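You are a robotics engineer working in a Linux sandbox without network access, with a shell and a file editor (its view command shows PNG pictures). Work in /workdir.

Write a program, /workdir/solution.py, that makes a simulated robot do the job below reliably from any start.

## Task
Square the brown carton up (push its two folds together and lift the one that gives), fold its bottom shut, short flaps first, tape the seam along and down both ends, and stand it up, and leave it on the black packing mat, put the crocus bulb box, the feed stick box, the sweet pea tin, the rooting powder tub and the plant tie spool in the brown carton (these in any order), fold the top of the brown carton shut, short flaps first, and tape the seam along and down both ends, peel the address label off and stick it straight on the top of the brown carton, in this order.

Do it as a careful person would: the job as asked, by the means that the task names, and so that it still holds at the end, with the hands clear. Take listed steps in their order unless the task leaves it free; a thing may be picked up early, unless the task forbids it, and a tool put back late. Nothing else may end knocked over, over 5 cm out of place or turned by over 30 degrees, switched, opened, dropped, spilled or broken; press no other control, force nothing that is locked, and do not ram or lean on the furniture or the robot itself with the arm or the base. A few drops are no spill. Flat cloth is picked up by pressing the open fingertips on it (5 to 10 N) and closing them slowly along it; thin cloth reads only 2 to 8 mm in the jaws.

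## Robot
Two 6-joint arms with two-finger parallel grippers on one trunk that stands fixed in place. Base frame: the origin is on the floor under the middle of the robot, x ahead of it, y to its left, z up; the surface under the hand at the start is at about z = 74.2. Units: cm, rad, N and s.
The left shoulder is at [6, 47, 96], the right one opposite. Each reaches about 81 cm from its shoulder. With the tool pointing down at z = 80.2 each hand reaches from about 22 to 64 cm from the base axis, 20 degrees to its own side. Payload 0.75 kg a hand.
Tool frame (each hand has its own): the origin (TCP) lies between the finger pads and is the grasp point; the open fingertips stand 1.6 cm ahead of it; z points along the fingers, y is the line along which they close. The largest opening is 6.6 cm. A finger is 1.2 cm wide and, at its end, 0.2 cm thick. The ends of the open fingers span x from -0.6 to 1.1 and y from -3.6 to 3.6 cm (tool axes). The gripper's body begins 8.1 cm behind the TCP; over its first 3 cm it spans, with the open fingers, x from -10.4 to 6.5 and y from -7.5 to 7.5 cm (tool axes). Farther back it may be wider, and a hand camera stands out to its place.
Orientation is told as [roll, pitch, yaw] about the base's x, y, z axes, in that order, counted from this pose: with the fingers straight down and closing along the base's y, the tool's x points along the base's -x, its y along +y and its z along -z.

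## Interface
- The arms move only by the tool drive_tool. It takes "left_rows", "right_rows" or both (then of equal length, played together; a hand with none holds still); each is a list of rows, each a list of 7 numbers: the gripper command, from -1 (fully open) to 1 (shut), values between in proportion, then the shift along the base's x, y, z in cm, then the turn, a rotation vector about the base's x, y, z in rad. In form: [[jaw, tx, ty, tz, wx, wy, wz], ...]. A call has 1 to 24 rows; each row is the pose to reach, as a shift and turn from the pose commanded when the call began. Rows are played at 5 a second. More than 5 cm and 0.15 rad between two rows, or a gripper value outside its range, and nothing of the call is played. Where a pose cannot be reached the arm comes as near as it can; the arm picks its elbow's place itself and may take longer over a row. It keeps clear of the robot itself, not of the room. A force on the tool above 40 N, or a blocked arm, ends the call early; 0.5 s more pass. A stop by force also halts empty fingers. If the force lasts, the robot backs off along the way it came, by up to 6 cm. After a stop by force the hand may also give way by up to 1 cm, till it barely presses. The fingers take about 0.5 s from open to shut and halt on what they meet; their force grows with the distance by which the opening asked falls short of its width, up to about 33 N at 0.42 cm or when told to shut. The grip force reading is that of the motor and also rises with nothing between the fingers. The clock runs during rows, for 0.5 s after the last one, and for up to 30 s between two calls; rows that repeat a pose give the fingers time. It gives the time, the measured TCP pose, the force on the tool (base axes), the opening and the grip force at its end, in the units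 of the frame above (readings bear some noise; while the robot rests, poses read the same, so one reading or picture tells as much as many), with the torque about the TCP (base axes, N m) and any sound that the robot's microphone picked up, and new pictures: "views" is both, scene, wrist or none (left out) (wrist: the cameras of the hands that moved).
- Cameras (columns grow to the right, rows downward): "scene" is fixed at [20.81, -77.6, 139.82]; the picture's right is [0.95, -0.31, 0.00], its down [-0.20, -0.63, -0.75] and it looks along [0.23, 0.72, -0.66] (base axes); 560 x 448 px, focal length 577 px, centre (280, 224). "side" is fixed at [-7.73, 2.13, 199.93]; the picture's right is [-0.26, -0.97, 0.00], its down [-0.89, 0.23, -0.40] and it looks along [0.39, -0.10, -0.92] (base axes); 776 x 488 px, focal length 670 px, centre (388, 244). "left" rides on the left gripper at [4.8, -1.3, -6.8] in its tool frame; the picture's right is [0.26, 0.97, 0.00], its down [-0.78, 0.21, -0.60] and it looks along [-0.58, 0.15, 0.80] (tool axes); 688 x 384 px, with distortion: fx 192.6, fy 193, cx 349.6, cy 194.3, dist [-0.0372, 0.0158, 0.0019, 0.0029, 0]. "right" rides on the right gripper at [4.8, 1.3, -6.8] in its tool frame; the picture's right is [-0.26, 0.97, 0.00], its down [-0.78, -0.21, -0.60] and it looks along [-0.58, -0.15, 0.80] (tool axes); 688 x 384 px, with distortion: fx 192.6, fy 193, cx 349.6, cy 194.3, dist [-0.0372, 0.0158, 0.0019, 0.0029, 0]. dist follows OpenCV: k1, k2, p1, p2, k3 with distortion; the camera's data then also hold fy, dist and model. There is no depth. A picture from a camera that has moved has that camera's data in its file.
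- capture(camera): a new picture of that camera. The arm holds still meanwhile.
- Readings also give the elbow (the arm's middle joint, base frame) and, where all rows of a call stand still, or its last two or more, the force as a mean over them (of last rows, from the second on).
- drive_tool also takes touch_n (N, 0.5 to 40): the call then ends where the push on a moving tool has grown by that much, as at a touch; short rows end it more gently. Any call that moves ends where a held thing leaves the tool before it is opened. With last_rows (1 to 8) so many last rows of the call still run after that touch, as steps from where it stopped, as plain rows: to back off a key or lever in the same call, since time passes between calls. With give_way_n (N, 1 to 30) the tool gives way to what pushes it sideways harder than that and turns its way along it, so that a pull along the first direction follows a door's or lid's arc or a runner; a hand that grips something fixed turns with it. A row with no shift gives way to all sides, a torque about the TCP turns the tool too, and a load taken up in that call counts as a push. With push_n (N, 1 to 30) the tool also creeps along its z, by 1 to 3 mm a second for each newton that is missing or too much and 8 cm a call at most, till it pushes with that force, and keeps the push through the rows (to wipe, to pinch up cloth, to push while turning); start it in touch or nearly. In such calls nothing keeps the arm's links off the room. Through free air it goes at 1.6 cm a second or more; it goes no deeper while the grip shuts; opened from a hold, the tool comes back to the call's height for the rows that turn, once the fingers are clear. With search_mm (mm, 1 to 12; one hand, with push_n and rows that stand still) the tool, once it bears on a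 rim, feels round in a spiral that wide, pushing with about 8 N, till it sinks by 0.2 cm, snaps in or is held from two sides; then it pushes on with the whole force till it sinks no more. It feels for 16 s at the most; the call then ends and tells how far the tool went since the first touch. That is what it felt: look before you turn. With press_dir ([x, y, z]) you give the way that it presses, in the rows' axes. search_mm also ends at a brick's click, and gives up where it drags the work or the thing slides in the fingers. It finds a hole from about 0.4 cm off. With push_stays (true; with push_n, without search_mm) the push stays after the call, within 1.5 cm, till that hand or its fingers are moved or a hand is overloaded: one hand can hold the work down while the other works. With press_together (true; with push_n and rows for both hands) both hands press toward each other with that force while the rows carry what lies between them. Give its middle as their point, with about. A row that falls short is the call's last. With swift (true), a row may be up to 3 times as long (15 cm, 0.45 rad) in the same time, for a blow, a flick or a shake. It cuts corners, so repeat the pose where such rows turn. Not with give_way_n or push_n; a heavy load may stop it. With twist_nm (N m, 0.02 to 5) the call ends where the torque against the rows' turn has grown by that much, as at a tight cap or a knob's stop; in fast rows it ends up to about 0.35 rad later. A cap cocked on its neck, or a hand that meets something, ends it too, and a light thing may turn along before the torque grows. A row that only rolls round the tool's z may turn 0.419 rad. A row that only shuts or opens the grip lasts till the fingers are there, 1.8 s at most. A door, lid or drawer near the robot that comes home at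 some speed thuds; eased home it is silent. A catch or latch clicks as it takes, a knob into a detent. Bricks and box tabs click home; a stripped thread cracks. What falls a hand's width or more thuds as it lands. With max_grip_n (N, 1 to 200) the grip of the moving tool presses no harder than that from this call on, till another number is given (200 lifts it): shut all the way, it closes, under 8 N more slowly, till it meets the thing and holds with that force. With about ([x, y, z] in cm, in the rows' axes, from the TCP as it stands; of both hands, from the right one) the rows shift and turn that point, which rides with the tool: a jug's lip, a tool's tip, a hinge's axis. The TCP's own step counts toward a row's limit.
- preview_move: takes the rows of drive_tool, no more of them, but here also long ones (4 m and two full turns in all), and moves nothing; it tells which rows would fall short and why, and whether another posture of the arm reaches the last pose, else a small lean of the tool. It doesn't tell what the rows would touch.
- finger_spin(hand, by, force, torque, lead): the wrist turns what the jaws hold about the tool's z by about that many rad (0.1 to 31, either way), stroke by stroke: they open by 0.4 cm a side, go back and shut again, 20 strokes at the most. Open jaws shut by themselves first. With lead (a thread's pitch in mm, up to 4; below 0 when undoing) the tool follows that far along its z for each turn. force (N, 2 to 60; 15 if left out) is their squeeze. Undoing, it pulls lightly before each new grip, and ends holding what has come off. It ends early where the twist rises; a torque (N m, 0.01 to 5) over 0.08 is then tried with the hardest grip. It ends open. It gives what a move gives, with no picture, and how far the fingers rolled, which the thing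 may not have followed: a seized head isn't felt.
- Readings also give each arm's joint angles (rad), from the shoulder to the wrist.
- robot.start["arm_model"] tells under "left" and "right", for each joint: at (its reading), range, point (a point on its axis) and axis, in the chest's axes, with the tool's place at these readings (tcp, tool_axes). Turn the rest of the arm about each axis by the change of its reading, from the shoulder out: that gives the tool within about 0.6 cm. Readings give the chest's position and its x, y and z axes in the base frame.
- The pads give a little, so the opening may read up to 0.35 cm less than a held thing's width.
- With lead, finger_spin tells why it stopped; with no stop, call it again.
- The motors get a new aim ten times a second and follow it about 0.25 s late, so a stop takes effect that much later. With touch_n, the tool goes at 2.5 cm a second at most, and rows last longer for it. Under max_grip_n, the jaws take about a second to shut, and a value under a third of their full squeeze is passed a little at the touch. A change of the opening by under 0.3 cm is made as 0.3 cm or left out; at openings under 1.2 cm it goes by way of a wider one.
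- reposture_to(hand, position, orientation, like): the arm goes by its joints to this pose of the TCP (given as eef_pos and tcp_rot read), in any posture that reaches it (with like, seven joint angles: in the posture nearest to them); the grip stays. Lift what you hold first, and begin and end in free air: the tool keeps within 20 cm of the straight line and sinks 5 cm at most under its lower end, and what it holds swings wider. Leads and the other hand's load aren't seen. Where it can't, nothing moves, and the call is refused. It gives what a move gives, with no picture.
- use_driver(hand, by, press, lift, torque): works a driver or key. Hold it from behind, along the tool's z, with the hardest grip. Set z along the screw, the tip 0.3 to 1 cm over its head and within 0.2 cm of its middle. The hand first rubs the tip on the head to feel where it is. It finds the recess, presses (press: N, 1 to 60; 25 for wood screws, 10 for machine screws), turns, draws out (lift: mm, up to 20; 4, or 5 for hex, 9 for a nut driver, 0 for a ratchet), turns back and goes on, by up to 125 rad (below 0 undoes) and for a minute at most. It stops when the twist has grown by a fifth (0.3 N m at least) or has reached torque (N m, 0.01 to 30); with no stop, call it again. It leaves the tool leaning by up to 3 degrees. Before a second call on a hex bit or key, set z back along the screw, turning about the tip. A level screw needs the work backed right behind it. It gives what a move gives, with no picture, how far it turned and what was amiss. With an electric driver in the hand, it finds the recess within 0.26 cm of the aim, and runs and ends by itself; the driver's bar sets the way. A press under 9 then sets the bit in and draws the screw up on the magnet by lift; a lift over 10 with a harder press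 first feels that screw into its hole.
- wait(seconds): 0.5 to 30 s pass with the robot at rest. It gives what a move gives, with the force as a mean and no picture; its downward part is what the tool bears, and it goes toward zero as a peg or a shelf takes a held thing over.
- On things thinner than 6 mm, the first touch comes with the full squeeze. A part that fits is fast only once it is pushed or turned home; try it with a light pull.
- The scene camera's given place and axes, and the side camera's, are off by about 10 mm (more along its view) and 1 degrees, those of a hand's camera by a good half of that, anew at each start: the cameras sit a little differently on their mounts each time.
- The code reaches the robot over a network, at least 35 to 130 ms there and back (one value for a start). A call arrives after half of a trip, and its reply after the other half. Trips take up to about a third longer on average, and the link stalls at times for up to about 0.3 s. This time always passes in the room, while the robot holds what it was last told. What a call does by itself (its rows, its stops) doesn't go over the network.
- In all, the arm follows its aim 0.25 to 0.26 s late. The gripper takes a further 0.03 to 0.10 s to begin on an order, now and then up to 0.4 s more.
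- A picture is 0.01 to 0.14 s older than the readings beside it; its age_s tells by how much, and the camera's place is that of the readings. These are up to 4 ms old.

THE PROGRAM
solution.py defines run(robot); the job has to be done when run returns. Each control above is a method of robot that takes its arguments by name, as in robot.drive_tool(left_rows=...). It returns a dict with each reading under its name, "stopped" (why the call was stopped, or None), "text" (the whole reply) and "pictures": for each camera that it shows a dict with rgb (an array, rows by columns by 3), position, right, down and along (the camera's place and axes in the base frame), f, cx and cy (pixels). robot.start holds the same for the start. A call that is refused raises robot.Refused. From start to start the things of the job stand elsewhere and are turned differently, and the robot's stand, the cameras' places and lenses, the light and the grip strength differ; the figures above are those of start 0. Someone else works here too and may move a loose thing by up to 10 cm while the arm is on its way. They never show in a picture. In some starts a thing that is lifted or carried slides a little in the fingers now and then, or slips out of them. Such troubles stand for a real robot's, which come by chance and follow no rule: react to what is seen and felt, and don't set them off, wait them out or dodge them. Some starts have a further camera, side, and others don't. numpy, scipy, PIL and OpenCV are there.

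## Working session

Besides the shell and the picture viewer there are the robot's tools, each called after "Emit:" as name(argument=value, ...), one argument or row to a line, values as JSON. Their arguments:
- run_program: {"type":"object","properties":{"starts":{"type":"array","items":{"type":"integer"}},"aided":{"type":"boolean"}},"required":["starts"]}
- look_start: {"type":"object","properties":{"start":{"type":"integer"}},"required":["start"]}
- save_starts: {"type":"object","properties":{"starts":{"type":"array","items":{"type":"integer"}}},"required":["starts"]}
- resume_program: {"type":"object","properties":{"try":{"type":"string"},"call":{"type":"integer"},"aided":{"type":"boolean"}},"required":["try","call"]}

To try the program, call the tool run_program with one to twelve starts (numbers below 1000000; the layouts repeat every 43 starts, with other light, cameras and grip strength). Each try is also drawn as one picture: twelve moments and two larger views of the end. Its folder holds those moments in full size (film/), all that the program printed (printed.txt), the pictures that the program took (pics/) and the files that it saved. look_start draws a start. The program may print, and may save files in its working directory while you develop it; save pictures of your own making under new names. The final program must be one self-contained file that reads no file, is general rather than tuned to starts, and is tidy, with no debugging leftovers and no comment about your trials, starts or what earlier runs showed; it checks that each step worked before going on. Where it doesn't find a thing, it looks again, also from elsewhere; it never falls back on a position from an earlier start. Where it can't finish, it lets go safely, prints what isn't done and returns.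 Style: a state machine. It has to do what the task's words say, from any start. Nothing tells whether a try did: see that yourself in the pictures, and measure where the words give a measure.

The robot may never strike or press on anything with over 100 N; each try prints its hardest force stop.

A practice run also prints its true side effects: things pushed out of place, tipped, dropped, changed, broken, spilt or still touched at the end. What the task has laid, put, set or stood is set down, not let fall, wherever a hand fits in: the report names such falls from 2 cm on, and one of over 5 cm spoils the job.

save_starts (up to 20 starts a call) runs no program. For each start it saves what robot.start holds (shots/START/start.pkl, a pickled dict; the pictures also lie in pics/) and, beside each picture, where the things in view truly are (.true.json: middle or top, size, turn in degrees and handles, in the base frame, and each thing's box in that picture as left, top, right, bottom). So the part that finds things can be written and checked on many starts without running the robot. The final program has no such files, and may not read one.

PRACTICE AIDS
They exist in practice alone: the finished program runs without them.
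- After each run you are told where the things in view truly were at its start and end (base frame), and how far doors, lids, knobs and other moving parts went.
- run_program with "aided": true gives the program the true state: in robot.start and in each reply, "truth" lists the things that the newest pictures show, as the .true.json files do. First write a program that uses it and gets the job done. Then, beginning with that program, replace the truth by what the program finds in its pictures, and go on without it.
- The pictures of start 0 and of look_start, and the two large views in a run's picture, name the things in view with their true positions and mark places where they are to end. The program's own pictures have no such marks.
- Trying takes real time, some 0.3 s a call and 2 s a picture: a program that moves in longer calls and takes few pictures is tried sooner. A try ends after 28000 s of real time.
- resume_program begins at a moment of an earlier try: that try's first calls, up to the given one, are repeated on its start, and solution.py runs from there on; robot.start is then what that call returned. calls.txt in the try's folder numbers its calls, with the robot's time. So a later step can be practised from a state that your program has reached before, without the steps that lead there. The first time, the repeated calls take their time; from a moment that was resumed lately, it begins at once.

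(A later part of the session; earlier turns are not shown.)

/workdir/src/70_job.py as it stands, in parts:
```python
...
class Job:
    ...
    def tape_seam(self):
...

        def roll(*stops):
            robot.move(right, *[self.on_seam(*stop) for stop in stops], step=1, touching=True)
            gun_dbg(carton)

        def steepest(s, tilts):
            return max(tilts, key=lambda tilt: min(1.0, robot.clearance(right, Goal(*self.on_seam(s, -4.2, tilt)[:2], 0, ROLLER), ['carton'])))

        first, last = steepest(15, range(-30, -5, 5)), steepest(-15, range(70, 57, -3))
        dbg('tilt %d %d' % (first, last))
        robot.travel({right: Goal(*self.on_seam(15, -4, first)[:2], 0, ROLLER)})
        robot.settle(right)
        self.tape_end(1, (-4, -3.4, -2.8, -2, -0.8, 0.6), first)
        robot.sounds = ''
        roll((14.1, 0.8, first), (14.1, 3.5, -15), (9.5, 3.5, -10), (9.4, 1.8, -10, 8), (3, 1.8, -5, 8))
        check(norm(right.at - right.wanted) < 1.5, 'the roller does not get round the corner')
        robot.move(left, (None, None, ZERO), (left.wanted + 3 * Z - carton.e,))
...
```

View /workdir/runs/135_start81/ends.png

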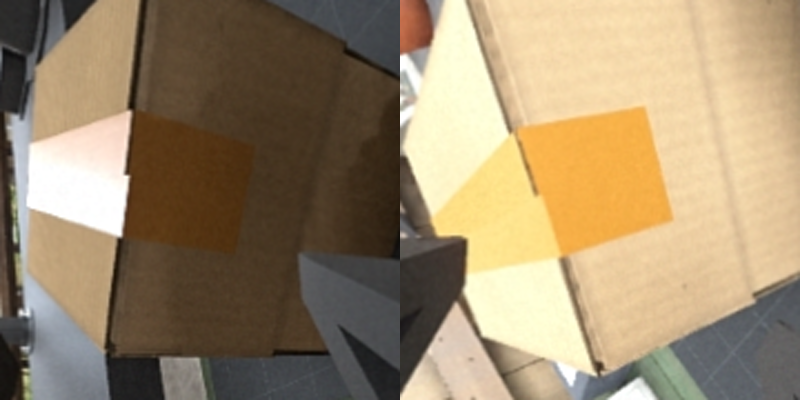

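```bash
cd /workdir && sed -i 's/steepest(-15, range(70, 57, -3))/steepest(-15, range(67, 57, -3))/' src/70_job.py && for s in 0 2 6 8 13 22 30 37 47 60 76 81; do echo "--- $s"; awk '/== .*square_up/{f=1} /== .*stand_on_top/{f=0} f' runs/105_start$s/log.txt | grep -v "see carton\|^#[0-9]* \(70\|92\|132\)" | sed 's/_\[.*t[0-9]* //' | cut -c1-120 | head -14; done; ls runs | tr '\n' ' ' | tail -c 900
```

```text
--- 0
== #79 t128 r239 square_up
#94 beside l[-0.1 -0.1 -0. ] F[-7 10  2] w5.3 r[ 0.1 -0.   0. ] F[-1  0 -3] w6.6 bw178 lbf0 ltf0 lw2 rbf0 rtf0 rw2
#95 touch 37.27 l[0.1 0.1 0.1] F[-7 14  3] w5.3 r[ 0.2 -0.1  0. ] F[ 0 -5 -2] w6.6 bbf0 bw178 ltf0 lw2 rbf0 rtf0 rw2
#96 flat 37.23 l[ 0.5 -0.1  0.3] F[ 7 -5  1] w5.3 r[ 0.2 -0.2  0.1] F[-6 -5  1] w6.6 bbf0 bw178 ltf0 lw2 rbf0 rtf0 rw2
#107 beside l[ 0.   0.1 -0.1] F[ 6 -7 -3] w5.3 r[0.1 0.1 0.2] F[-1  0 -3] w6.6 bbf0 bw178 ltf0 lw2 rbf0 rtf0 rw2
#108 touch 36.87 l[ 0.1 -0.2  0.3] F[-6 10  3] w5.3 r[0.2 0.1 0.2] F[-2 -4  1] w6.6 bbf0 bw178 ltf0 lw2 rbf0 rtf0 rw2
#109 f6 1.84 l[-0.5 -1.2  0.8] F[-5  7  2] w5.3 r[-0.2  0.9 -0. ] F[-1 -1 -4] w6.6 bw178 lbf0 ltf0 lw2 rbf0 rtf0 rw2
square_up: the carton does not stay square
#138 beside l[ 0.1  0.  -0. ] F[ 4 -3  6] w5.3 r[-0.2 -0.  -0.1] F[1 1 1] w6.6 bbf0 bw178 lbf0 ltf0 lw2 rbf0 rw2
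#139 touch 37.40 l[0.  0.1 0. ] F[-5 14  3] w5.3 r[ 0.2 -0.1  0. ] F[-5 -6  2] w6.6 bbf0 bw178 ltf0 lw2 rbf0 rtf0 rw2
#140 flat 37.25 l[-0.3 -0.5  0.4] F[ 5 -5  1] w5.3 r[-0.1 -0.6 -0.3] F[ 5 -8 -4] w6.6 bbf0 bw178 lbf0 lw2 rbf0 rtf0 rw2
#151 beside l[ 0. -0.  0.] F[-6  7  2] w5.3 r[-0.1 -0.1 -0.1] F[1 2 1] w6.6 bbf0 bw178 ltf0 lw2 rbf0 rtf0 rw2
#152 touch 35.57 l[-0.7 -1.   0.4] F[-5  6  1] w5.3 r[0.  0.6 0. ] F[-4 -2  2] w6.6 bbf0 bw178 lbf0 ltf0 lw2 rbf0 rw2
#152 no l[-0.7 -1.   0.4] F[-5  6  1] w5.3 r[0.  0.6 0. ] F[-4 -2  2] w6.6 bbf0 bw178 lbf0 ltf0 lw2 rbf0 rw2
--- 2
== #129 t195 r268 square_up
#144 beside l[ 0.  -0.1 -0. ] F[ 2 -3  2] w5.3 r[-0.1 -0.1 -0. ] F[ 7  1 -4] w6.6 bbf0 bw178 lbf0 ltf0 lw2 rbf0
#145 touch 37.24 l[ 0.   0.1 -0. ] F[-5 11  2] w5.3 r[-0.2 -0.  -0.1] F[ 6 -3 -4] w6.6 bbf0 bw178 lbf0 ltf0 lw2 rbf0
#146 flat 37.13 l[ 0.  -0.1  0.3] F[-6 11  3] w5.3 r[-0.3 -0.1 -0.2] F[ 6 -3 -5] w6.6 bbf0 btf0 bw178 lbf0 ltf0 lw2 rbf0
#157 beside l[0.1 0.1 0.1] F[-7  6  3] w5.3 r[-0.1 -0.1 -0. ] F[ 5  2 -5] w6.6 bbf0 btf0 bw178 lbf0 ltf0 lw2 rbf0
#158 touch 37.11 l[ 0.1 -0.  -0.1] F[-6 13  2] w5.3 r[0.1 0.1 0.1] F[-5 -7  0] w6.6 bbf0 btf0 bw178 lbf0 ltf0 lw2 rbf0
#165 f18 0.61 l[ 0.4 -0.5  0.2] F[-2 20  0] w5.3 r[-0.   0.3  0.2] F[ -2 -15   1] w6.6 bbf0 btf0 bw156 lbf0 ltf0 lw23 rb
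--- 6
== #59 t95 r235 square_up
#73 beside l[ 0.1 -0.   0. ] F[-7 11  3] w5.2 r[-0.   0.  -0.1] F[-3 -1  1] w6.6 bw178 lbf0 ltf0 lw2 rbf0 rtf0 rw2
#74 touch 37.32 l[ 0.1  0.  -0. ] F[-3 11  2] w5.2 r[ 0.1 -0.2 -0.1] F[ 1 -6 -3] w6.6 btf0 bw178 ltf0 lw2 rbf0 rtf0 rw2
#75 flat 37.28 l[ 0.4 -0.1  0.4] F[3 1 0] w5.2 r[-0.  -0.3 -0.1] F[ 6 -5 -3] w6.6 btf0 bw178 ltf0 lw2 rbf0 rtf0 rw2
#85 beside l[-0.1  0.  -0.1] F[ 2 -2  2] w5.2 r[-0.1  0.   0. ] F[4 0 0] w6.6 btf0 bw178 ltf0 lw2 rbf0 rtf0 rw2
#86 touch 35.65 l[-0.5 -1.   0.5] F[-7  9  3] w5.2 r[0.3 0.5 0.2] F[-4  0  2] w6.6 bw178 lbf0 ltf0 lw2 rbf0 rtf0 rw2
#86 no l[-0.5 -1.   0.5] F[-7  9  3] w5.2 r[0.3 0.5 0.2] F[-4  0  2] w6.6 bw178 lbf0 ltf0 lw2 rbf0 rtf0 rw2
#97 beside l[ 0.1 -0.1 -0. ] F[-6  9  2] w5.2 r[0.  0.  0.1] F[-2  0 -3] w6.6 bw178 lbf0 ltf0 lw2 rbf0 rtf0 rw2
#98 touch 35.88 l[-0.7 -0.9  0.4] F[-6  8  2] w5.2 r[-0.4  0.3 -0.1] F[-2 -2 -1] w6.6 bw178 lbf0 ltf0 lw2 rbf0 rtf0 rw2
#98 no l[-0.7 -0.9  0.4] F[-6  8  2] w5.2 r[-0.4  0.3 -0.1] F[-2 -2 -1] w6.6 bw178 lbf0 ltf0 lw2 rbf0 rtf0 rw2
#109 beside l[ 0.   0.1 -0. ] F[ 6 -8 -2] w5.2 r[-0.1 -0.1 -0. ] F[4 0 0] w6.6 bw178 lbf0 ltf0 lw2 rbf0 rtf0 rw2
#110 touch 35.57 l[-0.9 -0.9  0.5] F[-4  6  2] w5.2 r[0.1 0.6 0.2] F[-4 -1  3] w6.6 bw178 lbf0 ltf0 lw2 rbf0 rtf0 rw2
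#110 no l[-0.9 -0.9  0.5] F[-4  6  2] w5.2 r[0.1 0.6 0.2] F[-4 -1  3] w6.6 bw178 lbf0 ltf0 lw2 rbf0 rtf0 rw2
#119 beside l[-0.   0.  -0.1] F[-6  7  2] w5.2 r[ 0.   0.  -0.1] F[-2 -1  0] w6.6 bw178 lbf0 ltf0 lw2 rbf0 rtf0 rw2
--- 8
--- 13
== #27 t25 r205 square_up
#43 beside l[-0.  -0.1 -0.1] F[ 4 -6 -1] w5.3 r[-0.1 -0.1 -0.1] F[ 6  1 -6] w6.6 bbf0 bw178 lbf0 ltf0 lw2 rbf0
#44 touch 37.09 l[0.  0.2 0.1] F[-7 11  2] w5.3 r[-0.1  0.3  0. ] F[ 0 -3 -5] w6.6 bbf0 bw178 lbf0 ltf0 lw2 rbf0
#45 flat 36.90 l[ 0.  -0.2  0.4] F[ 5 -1 -1] w5.3 r[ 0.1  0.1 -0. ] F[-2 -7  0] w6.6 bbf0 btf0 bw178 lbf0 ltf0 lw2 rbf0
#55 beside l[-0.   0.1 -0.1] F[ 1 -2 -3] w5.3 r[ 0.   0.1 -0. ] F[ 4  4 -3] w6.6 bbf0 btf0 bw178 lbf0 ltf0 lw2 rbf0
#56 touch 35.45 l[-0.2 -0.7  0.3] F[-5  4  2] w5.3 r[0.  1.  0.7] F[-3 -2  2] w6.6 bbf0 btf0 bw178 lbf0 ltf0 lw2 rbf0
#56 no l[-0.2 -0.7  0.3] F[-5  4  2] w5.3 r[0.  1.  0.7] F[-3 -2  2] w6.6 bbf0 btf0 bw178 lbf0 ltf0 lw2 rbf0
#67 beside l[ 0.   0.1 -0. ] F[2 0 1] w5.3 r[0.2 0.3 0.2] F[ 0 -1 -4] w6.6 bbf0 btf0 bw178 lbf0 ltf0 lw2 rbf0
#68 touch 35.74 l[-0.4 -0.7  0. ] F[-5  4  3] w5.3 r[-0.2  0.7  0.4] F[-3 -2  1] w6.6 bbf0 btf0 bw178 lbf0 ltf0 lw2 rbf0
#68 no l[-0.4 -0.7  0. ] F[-5  4  3] w5.3 r[-0.2  0.7  0.4] F[-3 -2  1] w6.6 bbf0 btf0 bw178 lbf0 ltf0 lw2 rbf0
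#79 beside l[0.1 0.  0. ] F[-5  4  2] w5.3 r[0.1 0.1 0.1] F[ 0  0 -4] w6.6 bbf0 btf0 bw178 lbf0 ltf0 lw2 rbf0
#80 touch 35.79 l[-0.3 -0.6  0.2] F[-5  5  1] w5.3 r[0.  0.7 0.5] F[-3 -3  1] w6.6 bbf0 btf0 bw178 lbf0 ltf0 lw2 rbf0
#80 no l[-0.3 -0.6  0.2] F[-5  5  1] w5.3 r[0.  0.7 0.5] F[-3 -3  1] w6.6 bbf0 btf0 bw178 lbf0 ltf0 lw2 rbf0
#92 beside l[-0.1  0.2 -0.1] F[ 5 -2 -2] w5.3 r[0.2 0.  0.1] F[ 0 -1 -4] w6.6 bbf0 btf0 bw178 lbf0 ltf0 lw2 rbf0
--- 22
== #44 t79 r220 square_up
#60 beside l[-0.  -0.1  0. ] F[  6 -10  -1] w5.3 r[-0.2 -0.  -0.1] F[ 6  0 -4] w6.6 bbf0 bw178 lbf0 ltf0 lw2 rbf0
#61 touch 37.32 l[0.1 0.1 0.1] F[0 4 3] w5.3 r[-0.1 -0.1  0. ] F[ 3 -5 -4] w6.6 bbf0 btf0 bw178 lbf0 ltf0 lw2 rbf0
#62 flat 37.28 l[-0.1 -0.3  0.4] F[1 1 1] w5.3 r[-0.1 -0.4 -0.1] F[ 4 -4 -4] w6.6 bbf0 btf0 bw178 lbf0 ltf0 lw2 rbf0
#73 beside l[ 0.1  0.  -0. ] F[-2  3  1] w5.3 r[ 0.  -0.1  0. ] F[ 3  1 -4] w6.6 bbf0 btf0 bw178 lbf0 ltf0 lw2 rbf0
#74 touch 37.32 l[-0.1  0.   0. ] F[-3  9  1] w5.3 r[ 0.1 -0.1  0.2] F[-4 -6  0] w6.6 bbf0 btf0 bw178 lbf0 ltf0 lw2 rbf0
#80 f16 0.71 l[ 0.1 -0.5  0.4] F[-9 28  1] w5.3 r[-0.   0.2  0.3] F[  1 -14   2] w6.6 bbf0 btf0 bw155 lbf0 ltf0 lw24 rbf
--- 30
== #75 t125 r241 square_up
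#90 beside l[-0.2 -0.  -0. ] F[ 2 -4  1] w5.3 r[-0.3 -0.2 -0.2] F[ 5  3 -4] w6.5 bbf0 bw178 lbf0 ltf0 lw2 rbf0 rw2
#91 touch 37.51 l[ 0.1  0.3 -0. ] F[-6 12  4] w5.3 r[ 0.2 -0.1  0.2] F[-4 -8  1] w6.6 btf0 bw178 lbf0 ltf0 lw2 rbf0 rw2
#92 flat 37.48 l[0.4 0.1 0.4] F[-6  9  7] w5.3 r[ 0.3 -0.3  0.3] F[-5 -8  2] w6.6 bbf0 btf0 bw178 ltf0 lw2 rbf0 rw2
#103 beside l[ 0.1 -0.1  0. ] F[-4  2  2] w5.3 r[0.  0.1 0. ] F[-1  0 -5] w6.5 bbf0 btf0 bw178 ltf0 lw2 rbf0 rw2
#104 touch 37.47 l[-0.1  0.2 -0. ] F[-3  8  2] w5.3 r[ 0.3 -0.2  0.3] F[-5 -8  2] w6.6 btf0 bw178 lbf0 ltf0 lw2 rbf0 rw2
#105 f6 2.63 l[-0.5 -1.4  0.5] F[-2  3  2] w5.3 r[-0.3  1.   0. ] F[ 0 -1 -5] w6.5 bbf0 bw178 lbf0 ltf0 lw2 rbf0 rw2
square_up: a finger slipped over a fold
#124 beside l[ 0.  -0.1 -0. ] F[-4  4  2] w5.3 r[0.  0.1 0.1] F[-1  0 -4] w6.5 bbf0 bw178 lbf0 ltf0 lw2 rbf0 rw2
#125 touch 37.55 l[ 0.2  0.2 -0. ] F[-6 11  3] w5.3 r[ 0.4 -0.3  0.3] F[-5 -8  1] w6.6 btf0 bw178 lbf0 ltf0 lw2 rbf0 rw2
#126 flat 37.51 l[ 0.4 -0.1  0.4] F[5 0 2] w5.3 r[ 0.4 -0.6  0.2] F[ -5 -10   2] w6.6 bbf0 btf0 bw178 ltf0 lw2 rbf0 rw2
#137 beside l[-0.2  0.2 -0.1] F[ 6 -4 -4] w5.3 r[0.2 0.1 0. ] F[ 5  3 -3] w6.5 bbf0 btf0 bw178 lbf0 lw2 rbf0 rw2
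#138 touch 37.30 l[ 0.1 -0.1  0.3] F[-4  7  4] w5.3 r[ 0.1 -0.3  0.2] F[-3 -7  1] w6.6 bbf0 bw178 lbf0 ltf0 lw2 rbf0 rw2
#139 f6 2.46 l[-0.2 -1.3  0.8] F[-3  3  3] w5.3 r[-0.5  1.   0. ] F[ 0  0 -5] w6.5 bbf0 bw178 lbf0 ltf0 lw2 rbf0 rw2
--- 37
== #62 t104 r230 square_up
#77 beside l[-0.1 -0.1 -0.1] F[ 1 -4 -1] w5.3 r[-0.3 -0.  -0.1] F[ 3  0 -4] w6.6 bbf0 bw178 lbf0 ltf0 lw2 rbf0 rw2
#78 touch 37.37 l[0.2 0.2 0.1] F[-6 13  2] w5.3 r[ 0.3 -0.1  0.1] F[-2 -6 -1] w6.6 bbf0 btf0 bw178 ltf0 lw2 rbf0 rw2
#79 flat 37.29 l[ 0.1 -0.2  0.4] F[ 5 -1  1] w5.3 r[ 0.2 -0.4  0.1] F[ -6 -10   2] w6.6 bbf0 btf0 bw178 ltf0 lw2 rbf0 rw
#89 beside l[-0.1 -0.   0. ] F[-3  4  2] w5.3 r[-0. -0.  0.] F[ 0  0 -4] w6.6 bbf0 btf0 bw178 ltf0 lw2 rbf0 rw2
#90 touch 37.28 l[ 0.   0.1 -0. ] F[-5 11  2] w5.3 r[ 0.3 -0.1  0.2] F[-3 -7 -1] w6.6 bbf0 btf0 bw178 ltf0 lw2 rbf0 rw2
#97 f18 0.69 l[ 0.1 -0.5  0.2] F[-4 21  1] w5.3 r[0.2 0.1 0.2] F[ -1 -17   0] w6.6 btf0 bw156 lbf0 ltf0 lw23 rbf0 rw23
--- 47
== #78 t126 r238 square_up
#95 beside l[ 0.1  0.1 -0. ] F[ 3 -6  0] w5.2 r[ 0.1  0.2 -0. ] F[-2 -1 -1] w6.6 bbf0 bw178 lbf0 lw2 rbf0 rtf0 rw2
#96 touch 37.22 l[ 0.2  0.  -0. ] F[-6 14  2] w5.2 r[-0.   0.  -0.1] F[ 1 -4  0] w6.6 bbf0 bw178 ltf0 lw2 rbf0 rtf0 rw2
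#97 flat 37.16 l[ 0.3 -0.2  0.3] F[ 7 -4  0] w5.2 r[-0.1 -0.1 -0. ] F[-6 -6  1] w6.6 bbf0 bw177 ltf0 lw2 rbf0 rtf0 rw2
#108 beside l[-0.   0.1 -0. ] F[-6  7  2] w5.2 r[0.2 0.1 0.1] F[-2  0 -5] w6.6 bbf0 bw178 ltf0 lw2 rbf0 rtf0 rw2
#109 touch 37.01 l[ 0.2 -0.2  0.3] F[-2  6  3] w5.3 r[ 0.2 -0.   0.1] F[-2 -5  1] w6.6 bbf0 bw178 ltf0 lw2 rbf0 rtf0 rw2
#110 f6 2.59 l[-0.7 -1.9  1. ] F[-1  0  2] w5.2 r[-0.2  0.9  0. ] F[ 0  0 -5] w6.6 bbf0 bw178 lbf0 ltf0 lw2 rbf0 rw2
square_up: a finger slipped over a fold
#129 beside l[-0. -0. -0.] F[ 6 -7 -2] w5.2 r[-0.3  0.1 -0.1] F[ 6  2 -5] w6.6 bw178 lbf0 ltf0 lw2 rbf0 rtf0 rw2
#130 touch 37.13 l[0.  0.1 0.1] F[-5 12  1] w5.2 r[0.3 0.1 0.2] F[-4 -6  0] w6.6 btf0 bw178 ltf0 lw2 rbf0 rtf0 rw2
#131 flat 37.14 l[ 0.2 -0.1  0.4] F[ 6 -5  1] w5.2 r[ 0.4 -0.1  0.4] F[-6 -4  2] w6.6 btf0 bw178 ltf0 lw2 rbf0 rtf0 rw2
#143 beside l[-0.   0.2 -0.2] F[ 1 -1 -3] w5.2 r[ 0.1  0.1 -0. ] F[-3 -1  0] w6.6 bbf0 bw178 ltf0 lw2 rbf0 rtf0 rw2
#144 touch 35.48 l[-0.4 -1.   0.7] F[-6  7  2] w5.2 r[-0.1  0.6 -0. ] F[-3 -2  1] w6.6 bw178 lbf0 ltf0 lw2 rbf0 rtf0 rw2
#144 no l[-0.4 -1.   0.7] F[-6  7  2] w5.2 r[-0.1  0.6 -0. ] F[-3 -2  1] w6.6 bw178 lbf0 ltf0 lw2 rbf0 rtf0 rw2
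--- 60
== #44 t76 r226 square_up
#58 beside l[ 0. -0.  0.] F[-10  12   2] w5.3 r[0.  0.  0.1] F[ 6  0 -4] w6.6 bw178 lbf0 ltf0 lw2 rbf0 rtf0 rw2
#59 touch 37.17 l[0.3 0.  0. ] F[2 4 2] w5.3 r[ 0.2 -0.   0.2] F[-6 -7  2] w6.6 btf0 bw178 ltf0 lw2 rbf0 rtf0 rw2
#60 flat 37.28 l[0.8 0.1 0.4] F[ 9 -7  0] w5.3 r[-0.1 -0.1  0. ] F[ 7 -4 -3] w6.6 bbf0 bw178 ltf0 lw2 rbf0 rtf0 rw2
#70 beside l[-0.2  0.1 -0.2] F[-2  1 -3] w5.3 r[0.2 0.  0.1] F[ 1 -1 -3] w6.6 btf0 bw178 lbf0 lw2 rbf0 rtf0 rw2
#71 touch 35.27 l[-0.8 -1.2  0.7] F[-6 10  2] w5.3 r[-0.1  0.6  0.1] F[ 1 -2 -2] w6.6 bw178 lbf0 ltf0 lw2 rbf0 rtf0 rw2
#71 no l[-0.8 -1.2  0.7] F[-6 10  2] w5.3 r[-0.1  0.6  0.1] F[ 1 -2 -2] w6.6 bw178 lbf0 ltf0 lw2 rbf0 rtf0 rw2
#82 beside l[ 0.  -0.   0.1] F[-3  6  1] w5.3 r[-0.  -0.1 -0. ] F[ 6  0 -2] w6.6 bw178 lbf0 ltf0 lw2 rbf0 rtf0 rw2
#83 touch 35.52 l[-0.9 -0.8  0.1] F[-7 11  2] w5.3 r[0.1 0.8 0.2] F[-4 -1  1] w6.6 bw178 lbf0 ltf0 lw2 rbf0 rtf0 rw2
#83 no l[-0.9 -0.8  0.1] F[-7 11  2] w5.3 r[0.1 0.8 0.2] F[-4 -1  1] w6.6 bw178 lbf0 ltf0 lw2 rbf0 rtf0 rw2
#93 beside l[ 0. -0. -0.] F[-8 10  3] w5.3 r[0.1 0.  0. ] F[-4 -1 -1] w6.6 bw178 fbf0 lbf0 ltf0 lw2 rtf0 rw2
#94 touch 35.68 l[-0.6 -0.9  0.3] F[-4  5  2] w5.3 r[0.1 0.5 0. ] F[-1 -1  0] w6.6 bw178 fbf0 lbf0 ltf0 lw2 rtf0 rw2
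#94 no l[-0.6 -0.9  0.3] F[-4  5  2] w5.3 r[0.1 0.5 0. ] F[-1 -1  0] w6.6 bw178 fbf0 lbf0 ltf0 lw2 rtf0 rw2
#105 beside l[0. 0. 0.] F[-6  8  2] w5.3 r[ 0.1 -0.   0. ] F[ 4  1 -3] w6.6 bw178 fbf0 lbf0 ltf0 lw2 rtf0 rw2
--- 76
== #44 t82 r219 square_up
#60 beside l[-0.2 -0.2 -0. ] F[ 3 -8  0] w5.3 r[0.4 0.  0.1] F[-2  0 -4] w6.6 bbf0 bw178 lbf0 ltf0 lw2 rbf0 rw2
#61 touch 37.15 l[0.1 0.1 0.1] F[-4 11  2] w5.3 r[-0.1  0.1 -0. ] F[-2 -4 -1] w6.6 bbf0 bw178 lbf0 ltf0 lw2 rbf0 rw2
#62 flat 37.04 l[ 0.1 -0.3  0.4] F[ 5 -2 -1] w5.3 r[-0.  -0.2  0. ] F[-5 -8  2] w6.6 bbf0 bw177 lbf0 ltf0 lw2 rbf0 rw2
#73 beside l[0. 0. 0.] F[1 0 3] w5.3 r[-0.5 -0.1 -0.1] F[ 5  3 -4] w6.6 bbf0 bw178 lbf0 ltf0 lw2 rbf0 rw2
#74 touch 35.57 l[-0.4 -0.7  0.1] F[-4  5  2] w5.3 r[0.3 0.9 0.5] F[-4 -3  2] w6.6 bbf0 bw178 lbf0 ltf0 lw2 rbf0 rw2
#74 no l[-0.4 -0.7  0.1] F[-4  5  2] w5.3 r[0.3 0.9 0.5] F[-4 -3  2] w6.6 bbf0 bw178 lbf0 ltf0 lw2 rbf0 rw2
#86 beside l[-0.1  0.1 -0.1] F[ 3 -2  0] w5.3 r[0.1 0.1 0. ] F[ 1 -1 -3] w6.6 bbf0 bw178 lbf0 ltf0 lw2 rbf0 rw2
#87 touch 36.68 l[-0.1 -0.3  0.3] F[-5  7  3] w5.3 r[-0.   0.2  0.1] F[-3 -6  1] w6.6 bbf0 bw178 lbf0 ltf0 lw2 rbf0 rw2
#87 no l[-0.1 -0.3  0.3] F[-5  7  3] w5.3 r[-0.   0.2  0.1] F[-3 -6  1] w6.6 bbf0 bw178 lbf0 ltf0 lw2 rbf0 rw2
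#99 beside l[-0.2  0.1 -0.1] F[ 0  0 -3] w5.3 r[ 0.  -0.1  0. ] F[-2  0 -4] w6.6 bbf0 bw178 lbf0 ltf0 lw2 rbf0 rw2
#100 touch 35.69 l[-0.3 -0.7  0.3] F[-4  5  2] w5.3 r[0.  0.7 0.4] F[-3 -3  2] w6.6 bbf0 bw178 lbf0 ltf0 lw2 rbf0 rw2
#100 no l[-0.3 -0.7  0.3] F[-4  5  2] w5.3 r[0.  0.7 0.4] F[-3 -3  2] w6.6 bbf0 bw178 lbf0 ltf0 lw2 rbf0 rw2
#112 beside l[-0.1  0.1  0. ] F[ 1 -1  2] w5.3 r[ 0.2 -0.1  0.1] F[-1  0 -5] w6.6 bbf0 bw178 lbf0 ltf0 lw2 rbf0 rw2
--- 81
== #60 t102 r234 square_up
#75 beside l[ 0.  0. -0.] F[ 5 -2  6] w5.3 r[-0.3 -0.2 -0.1] F[ 6  3 -4] w6.4 bbf0 bw178 lbf0 ltf0 lw2 rbf0 rw2
#76 touch 37.35 l[ 0.1  0.2 -0. ] F[-3 10  2] w5.3 r[ 0.3 -0.   0.3] F[-4 -8  1] w6.5 btf0 bw178 lbf0 ltf0 lw2 rbf0 rw2
#77 flat 37.43 l[0.7 0.3 0.4] F[6 3 2] w5.3 r[ 0.1  0.  -0. ] F[ 6  1 -5] w6.5 btf0 bw178 lbf0 ltf0 lw2 rbf0 rw2
#87 beside l[-0.   0.  -0.1] F[ 1 -2  3] w5.3 r[-0.3 -0.2 -0.2] F[ 6  2 -5] w6.4 bbf0 btf0 bw178 lbf0 lw2 rbf0 rw2
#88 touch 37.34 l[ 0.1  0.3 -0. ] F[-5  9  2] w5.3 r[0.2 0.  0.2] F[-4 -6  0] w6.5 btf0 bw178 lbf0 ltf0 lw2 rbf0 rw2
#94 f16 0.71 l[ 0.3 -0.3  0.2] F[ 0 17  0] w5.3 r[0.1 0.3 0.1] F[ -1 -16   0] w6.6 btf0 bw156 lbf0 ltf0 lw23 rbf0 rw23
t24 086_start0 086_start21 086_start24 087_start0 088_start0 089_start0 090_start9 091_start9 092_start9 093_start9 094_start9 095_start9 096_start9 097_start9 098_start9 099_start9 100_start9 101_start9 102_start9 103_start13 103_start19 103_start2 103_start27 103_start4 103_start6 104_start0 104_start13 104_start2 104_start22 104_start27 104_start30 104_start31 104_start37 104_start6 104_start8 105_start0 105_start13 105_start2 105_start22 105_start30 105_start37 105_start47 105_start6 105_start60 105_start76 105_start8 105_start81 106_start81 107_start81 108_start81 109_start81 110_start81 111_start81 112_start81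 113_start81 114_start81 115_start81 116_start81 117_start81 118_start81 119_start81 120_start81 121_start81 122_start81 123_start81 124_start81 125_start81 126_start81 127_start81 128_start81 129_start81 130_start81 131_start81 132_start81 133_start81 134_start81 135_start81 
```

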